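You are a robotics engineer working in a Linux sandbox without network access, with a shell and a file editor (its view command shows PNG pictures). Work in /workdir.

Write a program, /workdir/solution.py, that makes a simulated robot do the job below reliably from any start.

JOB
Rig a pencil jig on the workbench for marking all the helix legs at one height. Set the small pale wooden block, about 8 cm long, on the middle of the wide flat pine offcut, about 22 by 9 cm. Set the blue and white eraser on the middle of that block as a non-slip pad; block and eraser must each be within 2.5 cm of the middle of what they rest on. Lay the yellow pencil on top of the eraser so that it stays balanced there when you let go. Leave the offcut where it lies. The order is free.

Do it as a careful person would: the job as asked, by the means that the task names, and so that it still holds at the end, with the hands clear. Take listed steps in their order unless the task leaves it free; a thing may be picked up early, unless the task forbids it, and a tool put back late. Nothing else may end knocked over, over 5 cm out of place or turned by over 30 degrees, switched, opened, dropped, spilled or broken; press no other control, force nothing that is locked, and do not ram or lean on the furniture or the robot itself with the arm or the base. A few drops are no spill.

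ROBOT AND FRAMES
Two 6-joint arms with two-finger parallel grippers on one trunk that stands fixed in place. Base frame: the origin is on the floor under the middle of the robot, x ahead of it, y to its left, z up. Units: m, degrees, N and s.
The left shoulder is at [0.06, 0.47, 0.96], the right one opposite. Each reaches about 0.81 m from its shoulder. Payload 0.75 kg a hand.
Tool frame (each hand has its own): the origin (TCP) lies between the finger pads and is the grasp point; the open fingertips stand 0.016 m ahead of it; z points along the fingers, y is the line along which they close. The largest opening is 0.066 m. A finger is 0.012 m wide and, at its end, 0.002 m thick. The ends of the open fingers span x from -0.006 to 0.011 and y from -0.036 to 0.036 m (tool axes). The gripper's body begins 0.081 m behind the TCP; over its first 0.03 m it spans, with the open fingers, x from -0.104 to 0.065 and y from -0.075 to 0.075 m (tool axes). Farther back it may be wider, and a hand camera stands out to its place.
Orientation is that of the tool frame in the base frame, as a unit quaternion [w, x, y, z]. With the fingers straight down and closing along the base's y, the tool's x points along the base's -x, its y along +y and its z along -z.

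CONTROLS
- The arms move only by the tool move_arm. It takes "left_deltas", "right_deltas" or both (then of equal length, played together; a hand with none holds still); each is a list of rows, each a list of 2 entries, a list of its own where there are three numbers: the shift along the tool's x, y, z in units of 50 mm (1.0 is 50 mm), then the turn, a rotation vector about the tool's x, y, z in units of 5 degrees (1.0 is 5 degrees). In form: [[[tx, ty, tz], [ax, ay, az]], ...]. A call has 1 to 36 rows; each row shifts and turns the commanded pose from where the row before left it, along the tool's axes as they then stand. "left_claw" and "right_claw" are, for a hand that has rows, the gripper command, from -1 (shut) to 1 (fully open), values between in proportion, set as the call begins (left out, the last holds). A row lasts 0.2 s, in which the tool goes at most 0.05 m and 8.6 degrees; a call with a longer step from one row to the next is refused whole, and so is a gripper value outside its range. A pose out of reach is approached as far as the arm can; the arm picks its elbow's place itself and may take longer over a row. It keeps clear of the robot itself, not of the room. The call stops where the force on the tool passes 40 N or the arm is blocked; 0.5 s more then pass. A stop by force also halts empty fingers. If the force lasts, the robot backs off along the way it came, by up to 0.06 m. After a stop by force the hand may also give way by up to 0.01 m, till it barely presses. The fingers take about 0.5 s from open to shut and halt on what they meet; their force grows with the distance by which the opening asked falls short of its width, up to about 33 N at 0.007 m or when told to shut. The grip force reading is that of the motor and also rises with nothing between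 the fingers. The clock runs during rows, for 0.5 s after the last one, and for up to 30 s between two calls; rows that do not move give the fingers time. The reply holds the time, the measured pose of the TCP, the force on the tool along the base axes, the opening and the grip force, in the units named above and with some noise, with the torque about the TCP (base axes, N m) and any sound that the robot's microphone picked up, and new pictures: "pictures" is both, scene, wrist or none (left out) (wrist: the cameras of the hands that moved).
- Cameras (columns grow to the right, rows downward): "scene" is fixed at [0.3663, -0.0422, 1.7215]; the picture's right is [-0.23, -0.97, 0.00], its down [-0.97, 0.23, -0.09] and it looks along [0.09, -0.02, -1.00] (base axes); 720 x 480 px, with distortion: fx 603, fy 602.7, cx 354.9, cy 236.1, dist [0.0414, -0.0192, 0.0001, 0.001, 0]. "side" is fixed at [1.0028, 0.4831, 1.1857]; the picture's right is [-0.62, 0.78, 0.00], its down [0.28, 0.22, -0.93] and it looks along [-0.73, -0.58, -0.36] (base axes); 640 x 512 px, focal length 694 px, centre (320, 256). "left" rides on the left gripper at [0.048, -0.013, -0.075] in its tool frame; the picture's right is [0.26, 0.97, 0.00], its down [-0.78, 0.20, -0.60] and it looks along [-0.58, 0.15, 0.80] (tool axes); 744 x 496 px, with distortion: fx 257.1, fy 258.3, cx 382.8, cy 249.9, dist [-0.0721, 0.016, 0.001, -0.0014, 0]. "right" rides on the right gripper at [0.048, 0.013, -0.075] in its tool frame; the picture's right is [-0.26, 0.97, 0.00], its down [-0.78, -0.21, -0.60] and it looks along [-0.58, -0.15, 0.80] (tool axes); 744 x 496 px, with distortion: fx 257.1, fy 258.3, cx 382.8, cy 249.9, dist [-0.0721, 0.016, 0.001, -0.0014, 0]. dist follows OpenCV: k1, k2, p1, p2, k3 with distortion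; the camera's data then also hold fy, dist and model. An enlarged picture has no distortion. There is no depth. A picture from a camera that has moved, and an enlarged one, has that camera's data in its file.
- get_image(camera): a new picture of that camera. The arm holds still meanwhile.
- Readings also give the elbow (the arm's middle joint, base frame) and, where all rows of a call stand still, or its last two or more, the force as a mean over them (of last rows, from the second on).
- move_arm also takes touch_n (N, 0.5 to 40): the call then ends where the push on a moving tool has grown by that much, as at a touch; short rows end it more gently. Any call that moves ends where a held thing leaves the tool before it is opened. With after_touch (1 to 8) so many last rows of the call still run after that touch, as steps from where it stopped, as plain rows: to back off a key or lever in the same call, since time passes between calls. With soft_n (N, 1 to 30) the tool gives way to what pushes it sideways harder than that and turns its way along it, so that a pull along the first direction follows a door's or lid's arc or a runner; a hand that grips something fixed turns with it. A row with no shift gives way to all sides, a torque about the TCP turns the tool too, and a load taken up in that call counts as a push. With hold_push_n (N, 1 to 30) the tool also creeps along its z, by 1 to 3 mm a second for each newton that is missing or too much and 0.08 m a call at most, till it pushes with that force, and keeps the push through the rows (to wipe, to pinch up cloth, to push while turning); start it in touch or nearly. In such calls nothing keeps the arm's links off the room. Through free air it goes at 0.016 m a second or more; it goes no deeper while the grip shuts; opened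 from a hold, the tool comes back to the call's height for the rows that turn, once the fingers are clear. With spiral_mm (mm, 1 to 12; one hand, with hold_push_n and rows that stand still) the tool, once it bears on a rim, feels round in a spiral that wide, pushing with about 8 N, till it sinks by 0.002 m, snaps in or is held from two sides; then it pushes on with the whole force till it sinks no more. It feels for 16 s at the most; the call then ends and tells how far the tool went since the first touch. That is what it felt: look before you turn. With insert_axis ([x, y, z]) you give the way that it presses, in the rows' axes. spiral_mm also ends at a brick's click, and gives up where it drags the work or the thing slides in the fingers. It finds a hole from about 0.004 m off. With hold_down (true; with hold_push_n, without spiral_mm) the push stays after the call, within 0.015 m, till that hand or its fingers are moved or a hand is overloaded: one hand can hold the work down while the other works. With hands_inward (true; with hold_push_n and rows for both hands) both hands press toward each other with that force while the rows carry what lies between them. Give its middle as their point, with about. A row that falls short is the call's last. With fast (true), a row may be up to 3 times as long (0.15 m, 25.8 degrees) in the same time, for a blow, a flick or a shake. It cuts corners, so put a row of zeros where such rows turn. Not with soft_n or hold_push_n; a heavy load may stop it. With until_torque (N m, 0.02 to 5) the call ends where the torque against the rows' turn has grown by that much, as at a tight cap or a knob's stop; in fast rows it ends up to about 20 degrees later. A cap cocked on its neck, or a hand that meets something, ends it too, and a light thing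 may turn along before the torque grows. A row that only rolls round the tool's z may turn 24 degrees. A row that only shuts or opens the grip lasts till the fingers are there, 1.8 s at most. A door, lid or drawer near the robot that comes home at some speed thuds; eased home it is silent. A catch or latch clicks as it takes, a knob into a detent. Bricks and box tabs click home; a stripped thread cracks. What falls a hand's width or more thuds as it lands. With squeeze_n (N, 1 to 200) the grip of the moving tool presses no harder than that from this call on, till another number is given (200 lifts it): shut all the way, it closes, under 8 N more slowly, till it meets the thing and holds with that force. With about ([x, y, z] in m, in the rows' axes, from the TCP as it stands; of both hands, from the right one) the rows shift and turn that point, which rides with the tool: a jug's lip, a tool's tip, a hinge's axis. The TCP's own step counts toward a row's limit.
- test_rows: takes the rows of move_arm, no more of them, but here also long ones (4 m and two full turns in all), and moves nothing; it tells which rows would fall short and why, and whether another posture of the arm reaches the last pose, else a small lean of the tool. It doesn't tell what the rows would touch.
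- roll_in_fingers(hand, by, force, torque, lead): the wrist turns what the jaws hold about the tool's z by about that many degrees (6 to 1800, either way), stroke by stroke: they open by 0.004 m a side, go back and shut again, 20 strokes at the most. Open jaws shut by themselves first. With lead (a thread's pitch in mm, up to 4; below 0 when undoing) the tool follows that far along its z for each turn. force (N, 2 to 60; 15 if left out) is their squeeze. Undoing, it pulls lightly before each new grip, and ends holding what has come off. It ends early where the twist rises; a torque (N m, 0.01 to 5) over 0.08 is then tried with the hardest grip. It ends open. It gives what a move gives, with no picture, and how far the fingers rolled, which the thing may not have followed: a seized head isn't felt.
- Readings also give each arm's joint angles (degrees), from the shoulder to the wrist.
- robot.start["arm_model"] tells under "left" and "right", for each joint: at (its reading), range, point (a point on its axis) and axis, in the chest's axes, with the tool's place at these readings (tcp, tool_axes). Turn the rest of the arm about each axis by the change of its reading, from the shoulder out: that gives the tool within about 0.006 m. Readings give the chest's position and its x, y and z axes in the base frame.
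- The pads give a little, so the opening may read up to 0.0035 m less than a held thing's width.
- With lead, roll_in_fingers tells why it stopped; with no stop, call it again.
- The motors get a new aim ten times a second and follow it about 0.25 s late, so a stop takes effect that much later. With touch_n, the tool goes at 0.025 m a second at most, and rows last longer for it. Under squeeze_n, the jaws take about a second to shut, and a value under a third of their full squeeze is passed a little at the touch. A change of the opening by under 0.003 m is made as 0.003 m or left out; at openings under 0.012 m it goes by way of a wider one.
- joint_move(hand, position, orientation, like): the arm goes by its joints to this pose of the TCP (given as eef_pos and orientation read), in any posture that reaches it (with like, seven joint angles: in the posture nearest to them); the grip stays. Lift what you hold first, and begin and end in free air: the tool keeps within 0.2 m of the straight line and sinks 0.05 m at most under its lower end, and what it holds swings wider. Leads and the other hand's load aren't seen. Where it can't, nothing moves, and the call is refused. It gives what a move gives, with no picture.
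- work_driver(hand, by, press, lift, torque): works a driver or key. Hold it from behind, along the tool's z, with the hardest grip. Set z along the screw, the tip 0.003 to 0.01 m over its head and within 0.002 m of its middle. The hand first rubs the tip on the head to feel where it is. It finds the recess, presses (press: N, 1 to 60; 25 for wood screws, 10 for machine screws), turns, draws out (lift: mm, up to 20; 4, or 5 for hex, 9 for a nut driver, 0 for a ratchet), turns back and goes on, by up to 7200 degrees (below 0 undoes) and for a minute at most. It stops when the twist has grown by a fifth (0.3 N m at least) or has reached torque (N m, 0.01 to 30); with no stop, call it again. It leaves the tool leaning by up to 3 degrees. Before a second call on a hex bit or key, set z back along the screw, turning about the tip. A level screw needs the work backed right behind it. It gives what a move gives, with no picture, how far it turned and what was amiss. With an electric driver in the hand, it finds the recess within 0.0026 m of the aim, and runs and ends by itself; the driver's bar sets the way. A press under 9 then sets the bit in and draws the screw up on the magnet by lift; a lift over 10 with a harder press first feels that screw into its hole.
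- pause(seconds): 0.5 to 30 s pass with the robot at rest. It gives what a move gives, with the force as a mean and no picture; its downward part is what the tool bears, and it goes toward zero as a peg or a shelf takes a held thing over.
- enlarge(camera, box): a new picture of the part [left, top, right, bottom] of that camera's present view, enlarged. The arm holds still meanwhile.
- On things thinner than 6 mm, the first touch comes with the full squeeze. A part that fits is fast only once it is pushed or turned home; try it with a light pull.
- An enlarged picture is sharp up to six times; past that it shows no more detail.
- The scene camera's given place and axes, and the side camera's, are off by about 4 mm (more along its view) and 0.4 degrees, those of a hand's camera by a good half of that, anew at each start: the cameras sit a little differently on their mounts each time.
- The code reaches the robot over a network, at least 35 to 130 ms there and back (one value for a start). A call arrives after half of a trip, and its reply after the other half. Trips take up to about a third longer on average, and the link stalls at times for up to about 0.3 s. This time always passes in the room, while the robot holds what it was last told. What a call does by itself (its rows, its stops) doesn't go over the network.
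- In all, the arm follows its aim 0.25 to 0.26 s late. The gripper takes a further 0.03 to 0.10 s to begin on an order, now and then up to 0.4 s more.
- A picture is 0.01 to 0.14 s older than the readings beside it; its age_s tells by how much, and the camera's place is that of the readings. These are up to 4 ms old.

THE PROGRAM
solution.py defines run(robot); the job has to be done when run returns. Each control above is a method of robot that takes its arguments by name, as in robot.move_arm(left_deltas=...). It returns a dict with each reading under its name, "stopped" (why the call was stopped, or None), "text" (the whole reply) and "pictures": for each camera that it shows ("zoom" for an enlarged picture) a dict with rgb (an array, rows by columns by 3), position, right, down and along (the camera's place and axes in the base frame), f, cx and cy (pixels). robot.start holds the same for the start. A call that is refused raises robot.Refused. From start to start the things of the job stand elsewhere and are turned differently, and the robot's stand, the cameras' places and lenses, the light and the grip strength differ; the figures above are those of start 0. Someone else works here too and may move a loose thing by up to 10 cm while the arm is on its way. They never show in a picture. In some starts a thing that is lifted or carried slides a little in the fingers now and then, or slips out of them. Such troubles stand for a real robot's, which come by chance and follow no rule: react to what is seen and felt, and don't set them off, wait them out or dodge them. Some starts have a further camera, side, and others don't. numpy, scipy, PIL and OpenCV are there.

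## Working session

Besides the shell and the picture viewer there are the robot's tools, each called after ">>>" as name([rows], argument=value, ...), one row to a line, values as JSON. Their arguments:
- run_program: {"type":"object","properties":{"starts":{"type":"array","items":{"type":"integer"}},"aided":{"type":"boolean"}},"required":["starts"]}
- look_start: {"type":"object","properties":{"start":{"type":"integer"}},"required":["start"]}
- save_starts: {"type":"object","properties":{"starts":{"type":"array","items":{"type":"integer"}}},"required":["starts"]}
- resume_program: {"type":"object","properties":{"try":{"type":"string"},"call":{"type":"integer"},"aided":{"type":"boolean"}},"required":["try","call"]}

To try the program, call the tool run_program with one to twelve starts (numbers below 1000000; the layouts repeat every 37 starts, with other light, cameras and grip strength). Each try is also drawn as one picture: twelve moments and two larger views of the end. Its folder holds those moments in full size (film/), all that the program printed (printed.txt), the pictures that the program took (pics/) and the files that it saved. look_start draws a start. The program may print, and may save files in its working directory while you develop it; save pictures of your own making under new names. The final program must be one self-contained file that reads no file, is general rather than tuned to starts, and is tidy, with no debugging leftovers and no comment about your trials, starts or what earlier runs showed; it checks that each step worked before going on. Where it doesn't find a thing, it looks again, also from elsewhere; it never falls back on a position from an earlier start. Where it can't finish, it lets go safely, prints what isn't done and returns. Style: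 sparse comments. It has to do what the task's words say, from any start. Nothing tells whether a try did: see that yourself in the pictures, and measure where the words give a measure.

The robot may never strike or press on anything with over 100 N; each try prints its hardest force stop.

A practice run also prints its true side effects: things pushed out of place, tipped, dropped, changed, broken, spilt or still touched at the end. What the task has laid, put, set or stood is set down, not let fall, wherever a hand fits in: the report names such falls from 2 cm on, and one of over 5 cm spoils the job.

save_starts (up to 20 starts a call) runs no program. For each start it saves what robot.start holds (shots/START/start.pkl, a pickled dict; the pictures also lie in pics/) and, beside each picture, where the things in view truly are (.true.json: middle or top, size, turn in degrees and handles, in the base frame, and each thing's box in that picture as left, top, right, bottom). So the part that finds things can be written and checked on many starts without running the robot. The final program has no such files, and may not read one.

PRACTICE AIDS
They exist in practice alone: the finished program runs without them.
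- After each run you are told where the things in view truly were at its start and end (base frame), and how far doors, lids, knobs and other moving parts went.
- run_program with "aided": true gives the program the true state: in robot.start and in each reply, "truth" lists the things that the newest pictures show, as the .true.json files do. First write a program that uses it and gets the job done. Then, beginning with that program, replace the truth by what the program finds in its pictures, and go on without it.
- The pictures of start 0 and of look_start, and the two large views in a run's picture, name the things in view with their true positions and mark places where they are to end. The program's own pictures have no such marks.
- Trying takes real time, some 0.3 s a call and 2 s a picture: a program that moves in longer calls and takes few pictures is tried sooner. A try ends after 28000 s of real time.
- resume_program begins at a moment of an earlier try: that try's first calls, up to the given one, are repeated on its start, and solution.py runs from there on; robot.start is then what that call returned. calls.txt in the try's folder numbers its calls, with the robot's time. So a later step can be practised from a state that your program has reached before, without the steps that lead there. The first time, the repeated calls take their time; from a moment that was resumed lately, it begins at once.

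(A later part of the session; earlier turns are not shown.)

```bash
cd /workdir; cat src/40_plan.py
```

```text
# ---------------------------------------------------------------- planning

TILTS = np.arange(10.0, 53.0, 3.0)
HEADINGS = np.arange(-135.0, 136.0, 7.5)
HOVER = 0.04
SKEW = {"block": 25.0, "eraser": 30.0, "pencil": 35.0}
RELAY_COST = 6.0
FINGERTIP = np.array([0.011, 0.0, 0.016])
Grasp = namedtuple("Grasp", "side heading tilt depth opening")


def grasp_offset(heading, tilt, tip_height, name):
    """From the middle of a thing's underside to the TCP, with the fingertips tip_height above it."""
    h, t = np.broadcast_arrays(np.radians(heading), np.radians(tilt))
    rise = tip_height + 0.016 * np.cos(t) + 0.011 * np.sin(t)
    contact = min(SIZES[name][2] / 2, 0.012) + tip_height
    back = np.minimum((rise - contact) * np.tan(t), 0.016 * np.sin(t) - 0.0025 * np.cos(t))
    return np.stack([-back * np.cos(h), -back * np.sin(h), rise], -1)


def hand_points(opening):
    """Points on the outside of the fingers and the gripper's body, in the tool frame."""
    points = []
    for sign in (-1, 1):
        for back in (0.0, 0.012, 0.025, 0.04, 0.06, 0.08):
            for x in (-0.006 - 0.15 * back, 0.011 + 0.15 * back):
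                for thick in (0.0, 0.003 + 0.4 * back):
                    points.append((x, sign * (opening / 2 + thick), 0.016 - back))
    points += [(x, y, z) for x in (-0.104, -0.04, 0.0, 0.04) for y in np.linspace(-0.075, 0.075, 7) for z in (-0.081,)]
    points += [(x, y, z) for x in (0.04, 0.065) for y in np.linspace(-0.075, 0.075, 7) for z in (-0.081, -0.111)]
    return np.array(points)


def pose_cost(side, position, heading, tilt, opening, obstacles):
    """How awkward it is to have the hand there; infinite where it can't be done."""
    axes = tool_axes(heading, tilt)
    q, reach = joints(side, position + HOVER / 2 * UP, axes)
    roll, pitch, spin = np.abs(q[..., 3]), q[..., 4], np.abs(q[..., 5])
    cost = (np.maximum(reach - 0.54, 0) / 0.02) ** 2 + (np.maximum(30 - pitch, 0) / 12) ** 2
    cost += (roll / 60) ** 2 + (np.maximum(spin - 90, 0) / 40) ** 2
    cost[(reach > 0.585) | (reach < 0.25) | (roll > 85) | (pitch < 12) | (pitch > 115) | (spin > 150)] = np.inf
    usable = np.isfinite(cost)
    if obstacles and usable.any():
        shape = cost.shape
        points = (np.broadcast_to(position, shape + (3,))[usable][:, None]
                  + hand_points(opening) @ np.swapaxes(np.broadcast_to(axes, shape + (3, 3))[usable], 1, 2))
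        gap = np.min([thing.distance(points).min(axis=1) for thing in obstacles], axis=0)
        cost[usable] += np.where(gap < 0.001, np.inf, (np.maximum(0.012 - gap, 0) / 0.004) ** 2)
    return cost


def grips(name):
    """Ways to hold a thing: fingertip height over its underside, opening and cost."""
    return {"block": [(0.010, 0.066, 0.0), (0.017, 0.062, 0.7), (0.024, 0.060, 2.0)],
            "eraser": [(0.002, 0.056, 0.0), (0.002, 0.042, 1.0), (0.002, 0.034, 3.0)],
            "pencil": [(0.0005, 0.036, 0.0), (0.0005, 0.022, 1.5)]}[name]


def tilt_cost(tilt):
    return ((tilt - 22) / 16) ** 2 + (np.maximum(tilt - 43, 0) / 5) ** 2


def clearance(points, things):
    return min((thing.distance(points, 2).min() for thing in things), default=np.inf)


def sweep_cost(thing, skews, obstacles):
    """The fingers turn a thing that they take askew; it needs room for that."""
    cost = (skews / SKEW[thing.name] * 2.2) ** 2
    for i, skew in enumerate(skews):
        if skew and clearance(replace(thing, yaw=thing.yaw + skew).rim(), obstacles) < 0.003:
            cost[i] += 4
    return cost


class Planner:
    """Chooses arm, lean and heading for moving one thing onto its base, by way of the bench if need be.

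    With no base, the thing is only laid aside on the bench.
    """

    def __init__(self, things, name, base, room):
        self.name, self.things, self.room = name, things, room
        self.thing, self.base, self.aside = things[name], things[base or "offcut"], base is None
        self.others = [thing for key, thing in things.items() if key != name]
        self.around = [other for other in self.others if other.top > self.thing.foot + 0.002]
        self.relays = None

    def stack_cost(self, yaw):
        """How well the things still to come can be laid along a thing that lies at this yaw."""
        if self.name == "pencil":
            return np.zeros_like(yaw)
        heading, tilt = HEADINGS[:, None], TILTS[None]
        spot = self.base.centre * [1, 1, 0] + (BENCH_Z + 0.069) * UP + grasp_offset(heading, tilt, 0.0, "pencil")
        best = np.inf
        for side in SIDES:
            cost = (pose_cost(side, spot, heading, tilt, OPEN, []) + tilt_cost(tilt)).min(axis=1)
            if "pencil" in self.things:
                reach = np.linalg.norm((self.things["pencil"].centre - SHOULDERS[side])[:2])
                cost += RELAY_COST * (reach > 0.69)
            best = np.minimum(best, (cost + self.crossing_cost("pencil", HEADINGS - yaw[:, None])).min(axis=1))
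        return np.minimum(best, 30.0) * (1.0 if self.name == "eraser" else 0.6)

    @staticmethod
    def crossing_cost(name, angle):
        return {"block": 0.5, "eraser": 3.5, "pencil": 16.0}[name] * np.sin(np.radians(angle)) ** 2

    def final_costs(self, side, tilts, tip_height):
        """Cost of setting the thing on its base, by heading and tilt."""
        heading, tilt = HEADINGS[:, None], tilts[None]
        spot = np.r_[self.base.centre[:2], self.base.top] + grasp_offset(heading, tilt, tip_height, self.name)
        others = [thing for thing in self.others if thing.top > self.base.top + 0.002 and not self.aside]
        return (pose_cost(side, spot, heading, tilt, OPEN, others)
                + (self.crossing_cost(self.name, HEADINGS - self.base.yaw) + self.stack_cost(HEADINGS))[:, None])

    def free_spots(self):
        """Bare places on the bench, as rows of x, y and heading, with a cost for being cramped."""
        x, y, heading = np.meshgrid(np.arange(0.43, 0.66, 0.025), np.arange(-0.3, 0.31, 0.025), HEADINGS[::2])
        spots = np.c_[x.ravel(), y.ravel(), heading.ravel()]
        length, width, _ = SIZES[self.name]
        outline = np.array([(u * length, v * width, 0) for u in np.linspace(-0.5, 0.5, 9) for v in (-0.5, 0.5)])
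        points = outline @ np.swapaxes(Rotation.from_euler("z", spots[:, 2:], degrees=True).as_matrix(), 1, 2)
        points += spots[:, None] * [1, 1, 0]
        gap = np.min([thing.distance(points, 2).min(axis=1) for thing in self.others], axis=0)
        gap = np.minimum(gap, self.room(points).min(axis=1) - 0.005)
        roomy = gap > 0.018
        return spots[roomy], (np.maximum(0.04 - gap[roomy], 0) / 0.012) ** 2

    def spot_costs(self, side, spots, tilts, tip_height):
        heading, tilt = spots[:, 2:], tilts[None]
        position = (spots * [1, 1, 0] + BENCH_Z * UP)[:, None] + grasp_offset(heading, tilt, tip_height, self.name)
        return pose_cost(side, position, heading, tilt, grips(self.name)[0][1], self.others)

    def relay_spots(self):
        """Free spots, each with the cost of bringing the thing from there to its base."""
        if self.relays is None:
            spots, cramped = self.free_spots()
            tip_height, tilts, onward = grips(self.name)[0][0], TILTS[::2], np.full(len(spots), np.inf)
            for side in SIDES:
                final = self.final_costs(side, tilts, tip_height).min(axis=0) + tilt_cost(tilts)
                good = np.isfinite(final)
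                for flip in (0, 180) if good.any() else ():
                    turned = np.c_[spots[:, :2], wrap(spots[:, 2] + flip)]
                    costs = self.spot_costs(side, turned, tilts[good], tip_height) + final[good]
                    onward = np.minimum(onward, costs.min(axis=1))
            self.relays = spots, np.minimum(onward, 100.0) + cramped + RELAY_COST
        return self.relays

    def destination(self, side, tilt, tip_height):
        """Where to go with the thing in hand: cost, middle of its underside, heading, and whether final."""
        tilts = np.array([tilt])
        final = self.final_costs(side, tilts, tip_height)[:, 0]
        best = (np.inf if self.aside else final.min(), np.r_[self.base.centre[:2], self.base.top], HEADINGS[final.argmin()], True)
        if best[0] > RELAY_COST:
            spots, onward = self.relay_spots()
            keep = onward <= min(best[0], onward.min(initial=np.inf) + 15)
            if not np.isfinite(self.spot_costs(side, spots[keep], tilts, tip_height)).any():
                keep = onward < best[0]
            costs = self.spot_costs(side, spots[keep], tilts, tip_height)[:, 0] + onward[keep]
            if len(costs) and costs.min() < best[0]:
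                x, y, heading = spots[keep][costs.argmin()]
                best = (costs.min(), np.array([x, y, BENCH_Z]), heading, False)
        return best

    def grasp(self, failed):
        """The best grasp, unlike those that have failed if there is a choice; None if there is none."""
        thing = self.thing
        skews = np.linspace(-1, 1, 11) * SKEW[self.name]
        turning = np.tile(sweep_cost(thing, skews, self.around), 2)[:, None]
        heading, tilt = wrap(thing.yaw + np.r_[skews, skews + 180])[:, None], TILTS[None]
        options = []
        for side in SIDES:
            tried = sum((old.side == side) * (np.abs(old.tilt - tilt) < 5) for old in failed)
            for tip_height, opening, extra in grips(self.name):
                spot = np.r_[thing.centre[:2], thing.foot] + grasp_offset(heading, tilt, tip_height, self.name)
                costs = pose_cost(side, spot, heading, tilt, opening, self.around)
                costs += turning + tilt_cost(tilt) + extra + 0.3 * tried ** 3
                costs[np.abs(heading[:, 0]) > 150] = np.inf
                options += [(costs[i, j], Grasp(side, heading[i, 0], TILTS[j], tip_height, opening))
                            for j, i in enumerate(costs.argmin(axis=0)) if np.isfinite(costs[i, j])]
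        best, onward = (np.inf, None), {}
        for cost, grasp in sorted(options):
            key = (grasp.side, grasp.tilt)
            if cost < best[0] and key not in onward:
                onward[key] = self.destination(grasp.side, grasp.tilt, grasp.depth)[0]
                best = min(best, (cost + onward[key], grasp), key=lambda option: option[0])
        log("  cost", best[0])
        return best[1]

    def shift_cost(self, shift):
        """How poorly the thing would lie for being taken, once drawn along by this shift."""
        thing, moved = self.thing, replace(self.thing, centre=self.thing.centre + shift)
        least = min(clearance(thing.rim(), self.around), 0.003) - 0.002
        if min(clearance(thing.rim() + part * shift, self.around) for part in (0.25, 0.5, 1.0)) < least:
            return 50.0
        fingers = moved.world(np.array([[0, -1, 0], [0, 1, 0]]) * (thing.size[1] / 2 + 0.01))
        room = min(clearance(fingers, self.around), self.room(moved.rim()).min())
        reach = min(np.linalg.norm((moved.centre - shoulder)[:2]) for shoulder in SHOULDERS.values())
        falls = thing.rests_on in self.things and self.things[thing.rests_on].distance(moved.centre, 2) > -0.005
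        return ((max(0.025 - room, 0) / 0.008) ** 2 + (max(reach - 0.55, 0) / 0.05) ** 2
                + 8 * falls + np.linalg.norm(shift) / 0.03)

    def drag(self):
        """How to draw the thing into the open, or tip it flat, with shut fingers on its top: touch and shift."""
        thing = self.thing
        turns = (90, 270) if thing.on_its_side else range(0, 360, 30)
        shift = min((length * turn_z(thing.yaw + turn)[:, 0] for turn in turns for length in (0.03, 0.06)), key=self.shift_cost)
        heading, tilt = HEADINGS[:, None], TILTS[None]
        spot = thing.centre + thing.size[2] / 2 * UP - tool_axes(heading, tilt) @ FINGERTIP
        shrunk = [replace(other, size=other.size - 0.008) for other in self.around]
        costs = np.array([pose_cost(side, spot, heading, tilt, 0.0, shrunk) + pose_cost(side, spot + shift, heading, tilt, 0.0, [])
                          for side in SIDES]) + tilt_cost(tilt)
        if not np.isfinite(costs.min()):
            raise Retry(f"there is no way to get at the {self.name}")
        side, i, j = np.unravel_index(costs.argmin(), costs.shape)
        return Grasp(SIDES[side], HEADINGS[i], TILTS[j], thing.size[2], 0.0), shift
```

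```bash
cd /workdir; cat src/50_job.py; cat dev/debug_tail.py dev/build.py
```

```text
# ---------------------------------------------------------------- the job

TRAVEL_Z = 0.95
SQUEEZE = 20.0
MOST_MOVES = 16


class Sight:
    """Follows from look to look where the things lie as one arm's readings would have it."""

    def __init__(self, robot, arm, things):
        self.robot, self.arm, self.things = robot, arm, things
        self.covariance = doubts([(0.002, 0.001, 2.5) if thing.rests_on != "an edge" else (0.004, 0.006, 5.0)
                                  for thing in things], camera=(3.5, 0.009))
        self.mean = np.zeros(len(self.covariance))
        self.fit = None

    def take_last(self):
        """The last thing leaves the bench with the hand, which is about to change its posture."""
        self.things, self.mean = self.things[:-1], self.mean[:-4] * 0.7
        self.covariance = self.covariance[:-4, :-4] + doubts([(0.0, 0.0, 0.0)] * len(self.things), camera=(2.5, 0.006))

    def look(self, name=None, held=None):
        """Takes a picture; raises Retry if it shows that the named thing isn't in its place."""
        view = View(self.robot.get_image(camera=self.arm.side)["pictures"][self.arm.side])
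        view.hide_fingers()
        if held:
            view.hide(view.silhouette(held, 0.004) | view.yellow & (held.name == "pencil"), 3)
        covariance = self.covariance + doubts([(0.0007, 0.0003, 0.7)] * len(self.things), camera=(0.6, 0.0015))
        self.fit = Fit(view, self.things, covariance, self.mean, self.arm.position).solve(tries=2000)
        self.mean, self.covariance = self.fit.values(), self.fit.covariance()
        log_look(self, name)
        if name is None:
            return None
        index = [thing.name for thing in self.things].index(name)
        if self.fit.quality(index) < 0.25:
            raise Retry(f"the {name} isn't where it was")
        return self.fit.thing(index)

    def located_picture(self):
        """A picture with its camera's pose set right by the things that are known."""
        if self.things:
            self.look()
        picture = dict(self.robot.get_image(camera=self.arm.side)["pictures"][self.arm.side])
        turn, pivot = Rotation.from_rotvec(self.mean[:3]).as_matrix(), self.arm.position
        picture["position"] = (picture["position"] - pivot - self.mean[3:6]) @ turn + pivot
        picture.update({axis: picture[axis] @ turn for axis in ("right", "down", "along")})
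        return picture


def in_place(thing, base, leeway):
    along, across, _ = np.abs(base.local(thing.centre))
    if thing.rests_on != base.name or thing.on_its_side:
        return False
    if thing.name == "pencil":
        return along < base.size[0] / 2 - 0.002 and across < base.size[1] / 2 - 0.001
    return np.hypot(along, across) < leeway and across < min(base.size[1] / 2 - 0.003, 0.7 * leeway + 0.01 * (thing.name == "block"))


class Job:
    def __init__(self, robot):
        self.robot = robot
        self.arms = {side: Arm(robot, side) for side in SIDES}
        self.things, self.room, self.overview = {}, None, None
        self.failed = {name: [] for name in SIZES}
        self.placings = dict.fromkeys(SIZES, 0)
        self.way_back = None

    def park(self, arm):
        place = np.array([0.33, np.sign(SHOULDERS[arm.side][1]) * 0.52, 1.0])
        if np.linalg.norm(arm.position - place) > 0.04:
            if arm.position[2] < TRAVEL_Z - 0.02:
                arm.go(np.r_[arm.position[:2], TRAVEL_Z], arm.axes, 0.015, tolerance=0.02)
            arm.go(place, tool_axes(0, 10), 0.04, tolerance=0.03)

    def withdraw(self):
        """Puts back what a hand still holds, and takes both arms out of the scene camera's view."""
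        for arm in self.arms.values():
            if arm.holding:
                start, axes, level = self.way_back
                arm.go(np.r_[arm.position[:2], level], arm.axes, 0.012)
                arm.go(np.r_[start[:2], level], axes)
                arm.go(start + 0.02 * UP, axes, 0.01)
                self.release(arm, start, axes)
        for arm in self.arms.values():
            self.park(arm)

    def close_up(self, centre, radius):
        corners = self.overview.project(centre + radius * np.array([[1, 1, 0], [1, -1, 0], [-1, 1, 0], [-1, -1, 0]]))
        box = np.clip([corners.min(axis=0), corners.max(axis=0)], 0, self.overview.shape[::-1])
        return self.robot.enlarge(camera="scene", box=box.ravel().astype(int).tolist())["pictures"]["zoom"]

    def search(self, things):
        """Looks for missing things through the side camera, and then with each hand from above the bench."""
        if "side" in self.robot.start["pictures"]:
            things = find_all(self.robot.get_image(camera="side")["pictures"]["side"], things, {})
        for arm in self.arms.values():
            for y in (0.6, 0.2):
                if len(things) < len(SIZES):
                    arm.go(np.array([0.45, y * SHOULDERS[arm.side][1], 1.0]), tool_axes(0, 0), 0.04, tolerance=0.03)
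                    things = find_all(Sight(self.robot, arm, list(things.values())).located_picture(), things, {})
            self.park(arm)
        return things

    def survey(self):
        picture = self.robot.get_image(camera="scene")["pictures"]["scene"]
        self.overview, things = View(picture), find_all(picture, {}, self.things)
        if "eraser" in things and things["eraser"].rests_on != "bench":
            on_bench = {name: thing for name, thing in things.items() if thing.rests_on == "bench"}
            things.update(find_all(self.close_up(things["eraser"].centre, 0.1), on_bench, self.things))
        if len(things) < len(SIZES):
            things = self.search(things)
        log_survey(things)
        if len(things) < len(SIZES):
            raise Retry("can't see the " + " and the ".join(name for name in SIZES if name not in things))
        self.things, self.room = things, room_map(self.overview, things)

    def unfinished(self):
        """Steps still to do. A thing is held to a closer measure while it is easy to set right."""
        steps = []
        for name, base in STEPS:
            loaded = any(thing.rests_on == name for thing in self.things.values())
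            leeway = 0.022 if loaded or self.placings[name] > 1 else 0.015
            if name not in self.things or not in_place(self.things[name], self.things[base], leeway):
                steps.append((name, base))
        return steps

    def next_move(self):
        """The thing to move, and its base, or None if it only has to be laid aside for now."""
        name, base = self.unfinished()[0]
        support = self.things[base]
        landing = replace(self.things[name], centre=support.centre, yaw=support.yaw)
        for later in list(SIZES)[list(SIZES).index(name) + 1:]:
            thing = self.things[later]
            if (clearance(thing.rim(), [self.things[name]]) < 0.002
                    or thing.top > support.top - 0.002 and clearance(thing.rim(), [landing]) < 0.02):
                name, base = later, None
        thing = self.things[name]
        return name, None if thing.rests_on == "an edge" or thing.on_its_side else base

    def approach(self, arm, sight, thing, grasp, offset):
        """Brings the hand, look by look, to just above its place on the thing, and gives that pose."""
        def pose(seen):
            heading = grasp.heading + (seen.yaw - thing.yaw if grasp.opening else 0.0)
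            return np.r_[seen.centre[:2], seen.foot] + offset(heading), tool_axes(heading, grasp.tilt)

        goal, axes = pose(thing)
        arm.grip(grasp.opening)
        arm.go(np.r_[goal[:2] - 0.02 * turn_z(grasp.heading)[:2, 0], max(goal[2] + 0.09, TRAVEL_Z - 0.02)], axes, 0.04)
        for height in (0.05, 0.025, 0.01):
            goal, axes = pose(sight.look(thing.name))
            arm.go(goal + height * UP, axes, 0.01 if height > 0.02 else 0.005)
        return pose(sight.look(thing.name))

    def pick(self, arm, sight, thing, grasp):
        goal, axes = self.approach(arm, sight, thing, grasp,
                                   lambda heading: grasp_offset(heading, grasp.tilt, grasp.depth, thing.name))
        tips = thing.centre + np.outer([-0.5, 0.5], axes[:, 1]) * grasp.opening
        floor = thing.rests_on == "bench" or thing.rests_on in self.things and clearance(tips, [self.things[thing.rests_on]]) < -0.003
        if thing.name == "block":
            beyond = 0.0
        else:
            beyond = 0.018 if floor else 0.003 if thing.rests_on == "an edge" else -0.001
        contact = arm.lower(goal - beyond * UP, axes)
        log("  contact", contact and round((contact - goal[2] + grasp.depth) * 1000, 1))
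        if contact is not None and contact > goal[2] + 0.008:
            raise Retry(f"the fingers met something above the {thing.name}")
        if contact is not None and thing.name != "pencil":
            arm.ease(contact + 0.002)
        arm.grip(0.0, squeeze_n=SQUEEZE)
        log("  grip", arm.width, ((arm.position - goal) * 1000).round(1))
        if abs(arm.width - thing.size[1] + 0.001) > 0.004:
            arm.grip(grasp.opening)
            raise Retry(f"the fingers didn't shut on the {thing.name}")
        arm.holding = thing.name

    def release(self, arm, goal, axes, highest=np.inf):
        """Sets the held thing down by touch, and opens once the fingertips no longer press on anything."""
        contact = arm.lower(goal - 0.025 * UP, axes)
        log("  contact", contact and round((contact - goal[2]) * 1000, 1))
        if contact is None or contact > goal[2] + highest:
            raise Retry(f"the {arm.holding} doesn't come to rest where it should")
        arm.ease(contact + 0.0013)
        log("  release", ((arm.position - goal) * 1000).round(1))
        log_truth(self.robot, arm)
        arm.holding = None
        arm.grip(arm.width + 0.017)
        arm.go(arm.position + 0.035 * UP, axes, 0.007)

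    def pencil_slide(self, heading, height):
        """How far the held pencil's middle lies beyond the eraser's, as the scene camera sees its ends."""
        pencil = Thing("pencil", self.things["eraser"].centre + height * UP, heading, self.things["pencil"].size)
        view = View(self.close_up(pencil.centre, 0.11))
        view.hide_fingers()
        fit = Fit(view, [pencil], doubts([(0.007, 0.0, 3.0)])).solve(tries=300)
        log_slide(fit, pencil, self)
        return pencil.local(fit.thing().centre)[0] if fit.quality() > SEEN else 0.0

    def transfer(self, planner, grasp):
        thing, name, arm = planner.thing, planner.name, self.arms[grasp.side]
        _, spot, heading, final = planner.destination(grasp.side, grasp.tilt, grasp.depth)
        log("PLAN", name, grasp.side, "heading %.0f skew %.0f tilt %.0f" % (grasp.heading, wrap(grasp.heading - thing.yaw, 180), grasp.tilt), grasp.opening, "->", spot, heading, final, "cross %.0f" % wrap(heading - planner.base.yaw, 180))
        sight = Sight(self.robot, arm, planner.others + [thing])
        self.pick(arm, sight, thing, grasp)
        sight.take_last()

        offset, axes = grasp_offset(heading, grasp.tilt, grasp.depth, name), tool_axes(heading, grasp.tilt)
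        level = max(max(other.top for other in planner.others) + 0.035, spot[2] + HOVER, thing.foot + 0.03) + offset[2]
        self.way_back = arm.position, arm.axes, level
        arm.go(np.r_[arm.position[:2], level], arm.axes, 0.012)
        arm.go(np.r_[(spot + offset)[:2], level + 0.005], axes)
        for height in (0.025, 0.012):
            now = heading_of(arm.axes)
            middle = arm.position - grasp_offset(now, grasp.tilt, grasp.depth, name) + thing.size[2] / 2 * UP
            seen = sight.look(planner.base.name if final else None, Thing(name, middle, now, thing.size))
            goal = (np.r_[seen.centre[:2], seen.top] if final else sight.fit.as_read(spot)) + offset
            arm.go(goal + height * UP, axes, 0.008 if height > 0.02 else 0.004)
        if final and name == "pencil":
            self.pencil_slide(heading, arm.position[2] - goal[2] + 0.01)
        self.release(arm, goal, axes, 0.015 if final else np.inf)
        yaw = heading + 180 * (abs(wrap(thing.yaw - grasp.heading)) > 90)
        self.things[name] = Thing(name, spot + thing.size[2] / 2 * UP, yaw, thing.size)
        self.placings[name] += final

    def drag(self, planner):
        touch, shift = planner.drag()
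        thing, arm = planner.thing, self.arms[touch.side]
        log("PLAN drag", thing.name, touch, shift)
        goal, axes = self.approach(arm, Sight(self.robot, arm, planner.others + [thing]), thing, touch,
                                   lambda heading: touch.depth * UP - tool_axes(heading, touch.tilt) @ FINGERTIP)
        contact = arm.lower(goal - 0.018 * UP, axes)
        log("  contact", contact and round((contact - goal[2]) * 1000, 1))
        if contact is None:
            raise Retry(f"the fingers didn't meet the {thing.name}")
        arm.send(arm.course(arm.within_reach(arm.position + shift - 0.01 * UP, axes), axes, 0.003))
        log("  dragged", ((arm.position - goal - shift) * 1000).round(1), arm.reply[arm.side + "_wrist_force"])

    def advance(self):
        name, base = self.next_move()
        planner = Planner(self.things, name, base, self.room)
        thing = planner.thing
        grasp = None if thing.on_its_side and thing.rests_on == "bench" else planner.grasp(self.failed[name])
        if grasp is None:
            self.drag(planner)
        else:
            self.failed[name].append(grasp)
            self.transfer(planner, grasp)
        self.failed[name].clear()

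    def let_go(self):
        """Sets down what is still held right where the hand is."""
        for arm in self.arms.values():
            if arm.holding:
                with suppress(Retry, self.robot.Refused):
                    arm.lower(np.r_[arm.position[:2], BENCH_Z - 0.01], arm.axes)
                arm.holding = None
                arm.grip(OPEN)
        with suppress(Retry, self.robot.Refused):
            self.withdraw()

    def run(self):
        for moves in range(MOST_MOVES + 1):
            try:
                self.withdraw()
                self.survey()
                if not self.unfinished():
                    print("The jig is rigged.")
                    return
                if moves < MOST_MOVES:
                    self.advance()
            except (Retry, self.robot.Refused) as trouble:
                print(f"Trouble: {trouble}.")
        self.let_go()
        print("Not done, or not seen to be done: " + ", ".join(f"{name} on the {base}" for name, base in self.unfinished() or STEPS) + ".")


def run(robot):
    Job(robot).run()

import pickle as _pickle
np.set_printoptions(suppress=True, precision=4, linewidth=220)
_NOW = [0.0, 0]
_TRUTH = {}
_REC = []
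def log(*a): print("[%d %.0f]" % (_NOW[1], _NOW[0]), *a)
def _truth(things):
    th = {}
    for t in things or []:
        n = {'pine offcut': 'offcut', 'riser block': 'block', 'eraser': 'eraser', 'pencil': 'pencil'}.get(t['name'])
        if n and not (n == 'pencil' and t['size'][0] < 0.17 and t['centre'][0] > 0.75): th[n] = t
    return th
def log_survey(things):
    out = []
    for n, t in things.items():
        e = ((t.centre - _TRUTH[n]['centre']) * 1000).round().astype(int).tolist() if n in _TRUTH else ''
        out.append(f"{n} {t.centre.round(3)} {t.yaw:.0f} on {t.rests_on} {e}")
    log("SURVEY", " | ".join(out))
def log_look(sight, name):
    f = sight.fit; v = f.values(); arm = sight.arm
    _REC[-1]['fit'] = dict(pixels=f.pixels(f.state[None])[0] if len(f.points) else [], prior=f.pixels(0 * f.state[None])[0] if len(f.points) else [], hidden=np.packbits(f.view.hidden),
                           things=[vars(t) for t in f.things], mean=f.mean, spread=f.spread, pivot=f.pivot, values=v, name=name, holding=arm.holding)
    held = ''
    if arm.holding in _TRUTH:
        t = _TRUTH[arm.holding]; held = f"held {(turn_z(heading_of(arm.axes)).T @ (np.array(t['centre']) - arm.position) * 1000).round(1)} {np.round(t['size'], 3)}"
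    log("LOOK", name, "rot", np.degrees(v[:3]).round(1), "t", (v[3:6] * 1000).round(1), " ".join(f"{t.name[:3]} {f.quality(i):.2f}" for i, t in enumerate(f.things)), held)
def log_truth(robot, arm):
    if 'truth' in robot.start:
        robot.get_image(camera=arm.side)
        if arm.holding in _TRUTH: log("  true before release", arm.holding, _TRUTH[arm.holding]['centre'], _TRUTH[arm.holding]['size'])
def log_slide(fit, pencil, job):
    t = ''
    if 'pencil' in _TRUTH and 'eraser' in _TRUTH: t = (turn_z(pencil.yaw).T @ (np.array(_TRUTH['pencil']['centre']) - _TRUTH['eraser']['centre']) * 1000).round(1)
    _REC[-1]['slide'] = dict(pencil=vars(pencil), true=t)
    log("SLIDE", (pencil.local(fit.thing().centre) * 1000).round(1), "q %.2f" % fit.quality(), "true", t)
class Recorder:
    def __init__(self, robot):
        self._r = robot; self.start = robot.start; self.Refused = robot.Refused
    def __getattr__(self, name):
        f = getattr(self._r, name)
        def call(**kw):
            r = f(**kw)
            _NOW[:] = r.get('time', _NOW[0]), _NOW[1] + 1
            e = {k: v for k, v in r.items() if k not in ('pictures', 'text')}
            e['pictures'] = {c: {k: v for k, v in p.items() if k != 'rgb'} for c, p in (r.get('pictures') or {}).items()}
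            e['call'] = name; e['kw'] = kw
            if e['pictures']: _TRUTH.clear(); _TRUTH.update(_truth(r.get('truth')))
            if r.get('stopped'): log("STOPPED", r['stopped'])
            for line in r.get('text', '').split('\n'):
                if any(w in line.lower() for w in ('sound', 'hear', 'thud', 'microph', 'short')): log("TEXT", line)
            _REC.append(e)
            return r
        return call
_run = run
_print = print
import sys as _sys
_LOG = []
def print(*a):
    line = " ".join(str(x) for x in a); _LOG.append(line)
    if not line.startswith("[") or any(w in line for w in ("STOPPED", "TEXT")): _print(line)
def run(robot):
    try: _run(Recorder(robot))
    finally:
        _pickle.dump(_REC, open('log.pkl', 'wb')); open('log.txt', 'w').write("\n".join(_LOG) + "\n")
import glob,sys,re
src=''.join(open(f).read() for f in sorted(glob.glob('/workdir/src/*.py')))
if sys.argv[1]=='debug': src+=open('/workdir/dev/debug_tail.py').read()
else: src=re.sub(r'(?m)^ +log(_\w+)?\(.*\n','',src)
compile(src,'solution.py','exec')
open('/workdir/solution.py','w').write(src);print(len(src.split('\n')),'lines')
```

```bash
cd /workdir; cat dev/lib.py dev/runlog.py dev/viz.py dev/truth.py dev/surveytest.py dev/crops.py dev/plantest.py dev/looks.py; ls runs/008_start14 runs/008_start14/pics | head -50
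```

```text
import glob,sys,types
def load(parts):
    src=''.join(open(f).read() for f in sorted(glob.glob('/workdir/src/*.py')) if f.split('/')[-1][:2] in parts)
    m=types.ModuleType('sol');sys.modules['sol']=m;m.log=lambda *a:None
    open('/workdir/dev/_sol.py','w').write(src)
    exec(compile(src,'/workdir/dev/_sol.py','exec'),m.__dict__);return m
import pickle,glob,cv2,numpy as np,collections
def calls(run):
    L=pickle.load(open(run+'/log.pkl','rb'));files=collections.defaultdict(list)
    for f in sorted(glob.glob(run+'/pics/*.png'),key=lambda f:int(f.split('/')[-1].split('_')[0])):
        n,c=f.split('/')[-1][:-4].split('_')[:2]
        if int(n)>0: files[c].append(f)
    for i,e in enumerate(L):
        e['i']=i+1
        if i and 'left_eef_pos' not in e: e.update({k:v for k,v in L[i-1].items() if k.startswith(('left','right'))})
        for c,p in e['pictures'].items(): p['file']=files[c].pop(0)
    return L
def load(p):
    p=dict(p);p['rgb']=cv2.imread(p['file'])[:,:,::-1].copy();return p
import numpy as np,cv2,pickle,sys
sys.path.insert(0,'/workdir/dev')
from truth import *
def proj(p,X):
    R=np.array([p['right'],p['down'],p['along']]);c=(np.asarray(X)-p['position'])@R.T
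    x=c[:,0]/c[:,2];y=c[:,1]/c[:,2]
    if 'dist' in p and p['dist'] is not None:
        k1,k2,p1,p2,k3=p['dist'];r=x*x+y*y;g=1+k1*r+k2*r*r+k3*r**3
        x,y=x*g+2*p1*x*y+p2*(r+2*x*x),y*g+p1*(r+2*y*y)+2*p2*x*y
    return np.c_[p['f']*x+p['cx'],p.get('fy',p['f'])*y+p['cy']],c[:,2]
def drawbox(im,p,t,col=(0,255,0)):
    a=np.radians(t['yaw']);R=np.array([[np.cos(a),-np.sin(a),0],[np.sin(a),np.cos(a),0],[0,0,1]])
    V=np.array([[i,j,k] for i in(-.5,.5) for j in(-.5,.5) for k in(-.5,.5)])*t['size']@R.T+t['centre']
    for i in range(8):
        for b in(1,2,4):
            if not i&b:
                uv,z=proj(p,np.linspace(V[i],V[i|b],10))
                if z.min()>0.01 and abs(uv).max()<3000: cv2.polylines(im,[(uv*16).astype(np.int32)],False,col,1,cv2.LINE_AA,4)
def grid(ims,n,scale=1):
    h=max(i.shape[0] for i in ims);w=max(i.shape[1] for i in ims)
    ims=[cv2.copyMakeBorder(i,0,h-i.shape[0],0,w-i.shape[1],0) for i in ims]
    while len(ims)%n: ims.append(np.zeros_like(ims[0]))
    g=np.vstack([np.hstack(ims[k:k+n]) for k in range(0,len(ims),n)])
    return cv2.resize(g,None,fx=scale,fy=scale,interpolation=cv2.INTER_AREA) if scale!=1 else g
import json,glob,numpy as np
def pick(things):
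    th={}
    for t in things:
        n={'pine offcut':'offcut','riser block':'block','eraser':'eraser','pencil':'pencil'}.get(t['name'])
        if n=='pencil' and t['size'][0]<0.17 and t['centre'][0]>0.75: continue
        if n: th[n]=t
    return th
def truth(s):
    th={}
    for f in glob.glob(f'/workdir/shots/{s}/pics/*.true.json'): th.update(pick(json.load(open(f))['things']))
    return th
from lib import load as L_
from runlog import *
from viz import grid,drawbox
from truth import pick,truth
import time,sys,pickle
S=L_(['00','10','20'])
Q={}
S.log=lambda *a:Q.__setitem__(a[1],a[2]) if 'find' in a[0] else G.append(a[2]) if a[1]=='block' else None
G=[];LAST={};import os;FORGET=os.environ.get('FORGET')
def test(tag,p,th):
    t0=time.time();T=S.find_all(p,{},dict(LAST) if tag[0]=='0' and not FORGET else {});LAST.update(T);out=[];bad=False
    for n in S.SIZES:
        if n not in T: out.append(f'{n[:3]} MISSING{"" if n in th else "(hid)":22s}');bad|=n in th;continue
        t=T[n]
        if n not in th: out.append(f'{n[:3]} q{Q.get(n,0):.2f} no truth            ');continue
        e=(t.centre-th[n]['centre'])*1000;dy=S.wrap(t.yaw-th[n]['yaw'],360 if n=='eraser' else 180)
        b=np.hypot(*e[:2])>17 or abs(e[2])>4 or abs(dy)>4 or t.size[2]!=S.SIZES[n][2];bad|=b
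        out.append(f'{n[:3]} q{Q.get(n,0):.2f} {e[0]:4.0f}{e[1]:4.0f}{e[2]:4.0f} {dy:5.1f} {t.rests_on[:3]}{"!" if b else " "}')
    print(tag,'|'.join(out),f'{time.time()-t0:.1f}s',*G);G.clear();Q.clear()
    im=p['rgb'][:,:,::-1].copy()
    for t in T.values(): drawbox(im,p,dict(yaw=t.yaw,size=t.size,centre=t.centre))
    cv2.putText(im,tag,(5,470),0,.8,(0,255,255),2)
    return im,bad
if __name__=='__main__':
    ims=[]
    for a in sys.argv[1:]:
        if a.isdigit():
            p=pickle.load(open(f'/workdir/shots/{a}/start.pkl','rb'))['pictures']['scene']
            im,bad=test(f'{a:>3}',p,truth(int(a)))
            if bad: ims.append(im)
        else:
            for e in calls('/workdir/runs/'+a):
                if 'scene' in e['pictures']:
                    im,bad=test(f"{a} {e['i']:3d}",load(e['pictures']['scene']),pick(e.get('truth',[])))
                    if bad: ims.append(im)
    if ims: cv2.imwrite('o.png',grid(ims[:9],3,.9))
from runlog import *
from viz import grid
from truth import pick
import lib,sys
S=lib.load(['00','10','20'])
ims=[]
for a in sys.argv[1:]:
    run,idx=a.split(':');idx=[int(i) for i in idx.split(',')]
    L=calls('/workdir/runs/'+run)
    c0=[pick(e['truth'])['offcut']['centre'] for e in L if 'offcut' in pick(e.get('truth') or [])][0]
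    for e in L:
        if e['i'] in idx:
            c,p=list(e['pictures'].items())[0];im=cv2.imread(p['file'])
            if c in('scene','side'):
                u,v=S.View(load(p)).project(np.array(c0)+[0,0,.03]).astype(int)
                im=cv2.resize(cv2.getRectSubPix(im,(200,200),(float(u),float(v))),None,fx=3,fy=3,interpolation=cv2.INTER_CUBIC)
            else:
                k=600/max(im.shape[:2]);im=cv2.resize(im,None,fx=k,fy=k,interpolation=cv2.INTER_AREA);im=cv2.copyMakeBorder(im,0,600-im.shape[0],0,600-im.shape[1],0)
            cv2.putText(im,f"{run} {e['i']} {c}",(5,im.shape[0]-8),0,.7,(0,0,255),2);ims.append(im)
cv2.imwrite('/workdir/dev/o.png',grid(ims,min(3,len(ims)),1))
from lib import load
from truth import *
import time,sys
S=load(['00','30','40'])
bare=lambda p: np.minimum(p[...,0]-0.39,0.70-p[...,0])
for s in range(37):
    th=truth(s)
    if s==12: th['pencil']=dict(centre=[.6,.29,.803],yaw=90)
    T={n:S.Thing(n,np.array(t['centre']),t['yaw'],np.array(S.SIZES[n])) for n,t in th.items()}
    o=f'{s:2d}';t0=time.time()
    for n,b in S.STEPS:
        o+=' | '
        for k in range(3):
            P=S.Planner(T,n,b,bare);g=P.grasp([])
            if g is None: o+='NONE';break
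            c,spot,h,final=P.destination(g.side,g.tilt,g.depth)
            sk=S.wrap(g.heading-T[n].yaw,180)
            t=T[n];pp=np.r_[t.centre[:2],t.foot]+S.grasp_offset(g.heading,g.tilt,g.depth,n)
            d1=S.joints(g.side,pp,S.tool_axes(g.heading,g.tilt))[1];d2=S.joints(g.side,spot+S.grasp_offset(h,g.tilt,g.depth,n),S.tool_axes(h,g.tilt))[1]
            o+=f"{g.side[0].upper()} t{g.tilt:.0f} s{sk:.0f} {d1*100:.0f}>{d2*100:.0f} h{h:.0f}"+(f' x{S.wrap(h-T[b].yaw,180):.0f}' if final else ' => ')
            T[n]=S.Thing(n,spot+[0,0,t.size[2]/2],h,t.size)
            if final:break
    print(o,f'{time.time()-t0:.0f}s')
from runlog import *
from viz import grid
import sys
ims=[]
for a in sys.argv[1:]:
    run,idx=a.split(':');idx=[int(i) for i in idx.split(',')]
    for e in calls('/workdir/runs/'+run):
        if e['i'] in idx:
            c,p=list(e['pictures'].items())[0];im=cv2.imread(p['file'])
            if 'fit' in e:
                f=e['fit'];h=np.unpackbits(f['hidden'])[:im.shape[0]*im.shape[1]].reshape(im.shape[:2])
                cv2.drawContours(im,cv2.findContours(h,cv2.RETR_LIST,cv2.CHAIN_APPROX_NONE)[0],-1,(255,80,0),1)
                for uv in f['prior']: cv2.circle(im,(int(uv[0]),int(uv[1])),1,(0,0,255),-1)
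                for uv in f['pixels']: cv2.circle(im,(int(uv[0]*16),int(uv[1]*16)),20,(0,170,0),-1,cv2.LINE_AA,4)
                im=im[:330,100:660]
            cv2.putText(im,f"{run} {e['i']}",(5,im.shape[0]-8),0,.7,(0,255,255),2);ims.append(im)
cv2.imwrite('/workdir/dev/o.png',grid(ims,min(3,len(ims)),1 if ims[0].shape[1]<600 else .8))
runs/008_start14:
calls.txt
film
film.png
log.pkl
log.txt
pics
printed.txt
solution.py

runs/008_start14/pics:
000_left.json
000_left.png
000_right.json
000_right.png
000_scene.json
000_scene.png
000_side.json
000_side.png
004_scene.json
004_scene.png
008_right.json
008_right.png
010_right.json
010_right.png
012_right.json
012_right.png
015_right.json
015_right.png
026_right.json
026_right.png
028_right.json
028_right.png
050_right.json
050_right.png
056_scene.json
056_scene.png
060_right.json
060_right.png
062_right.json
062_right.png
064_right.json
064_right.png
067_right.json
067_right.png
092_right.json
092_right.png
094_right.json
094_right.png
113_right.json
```

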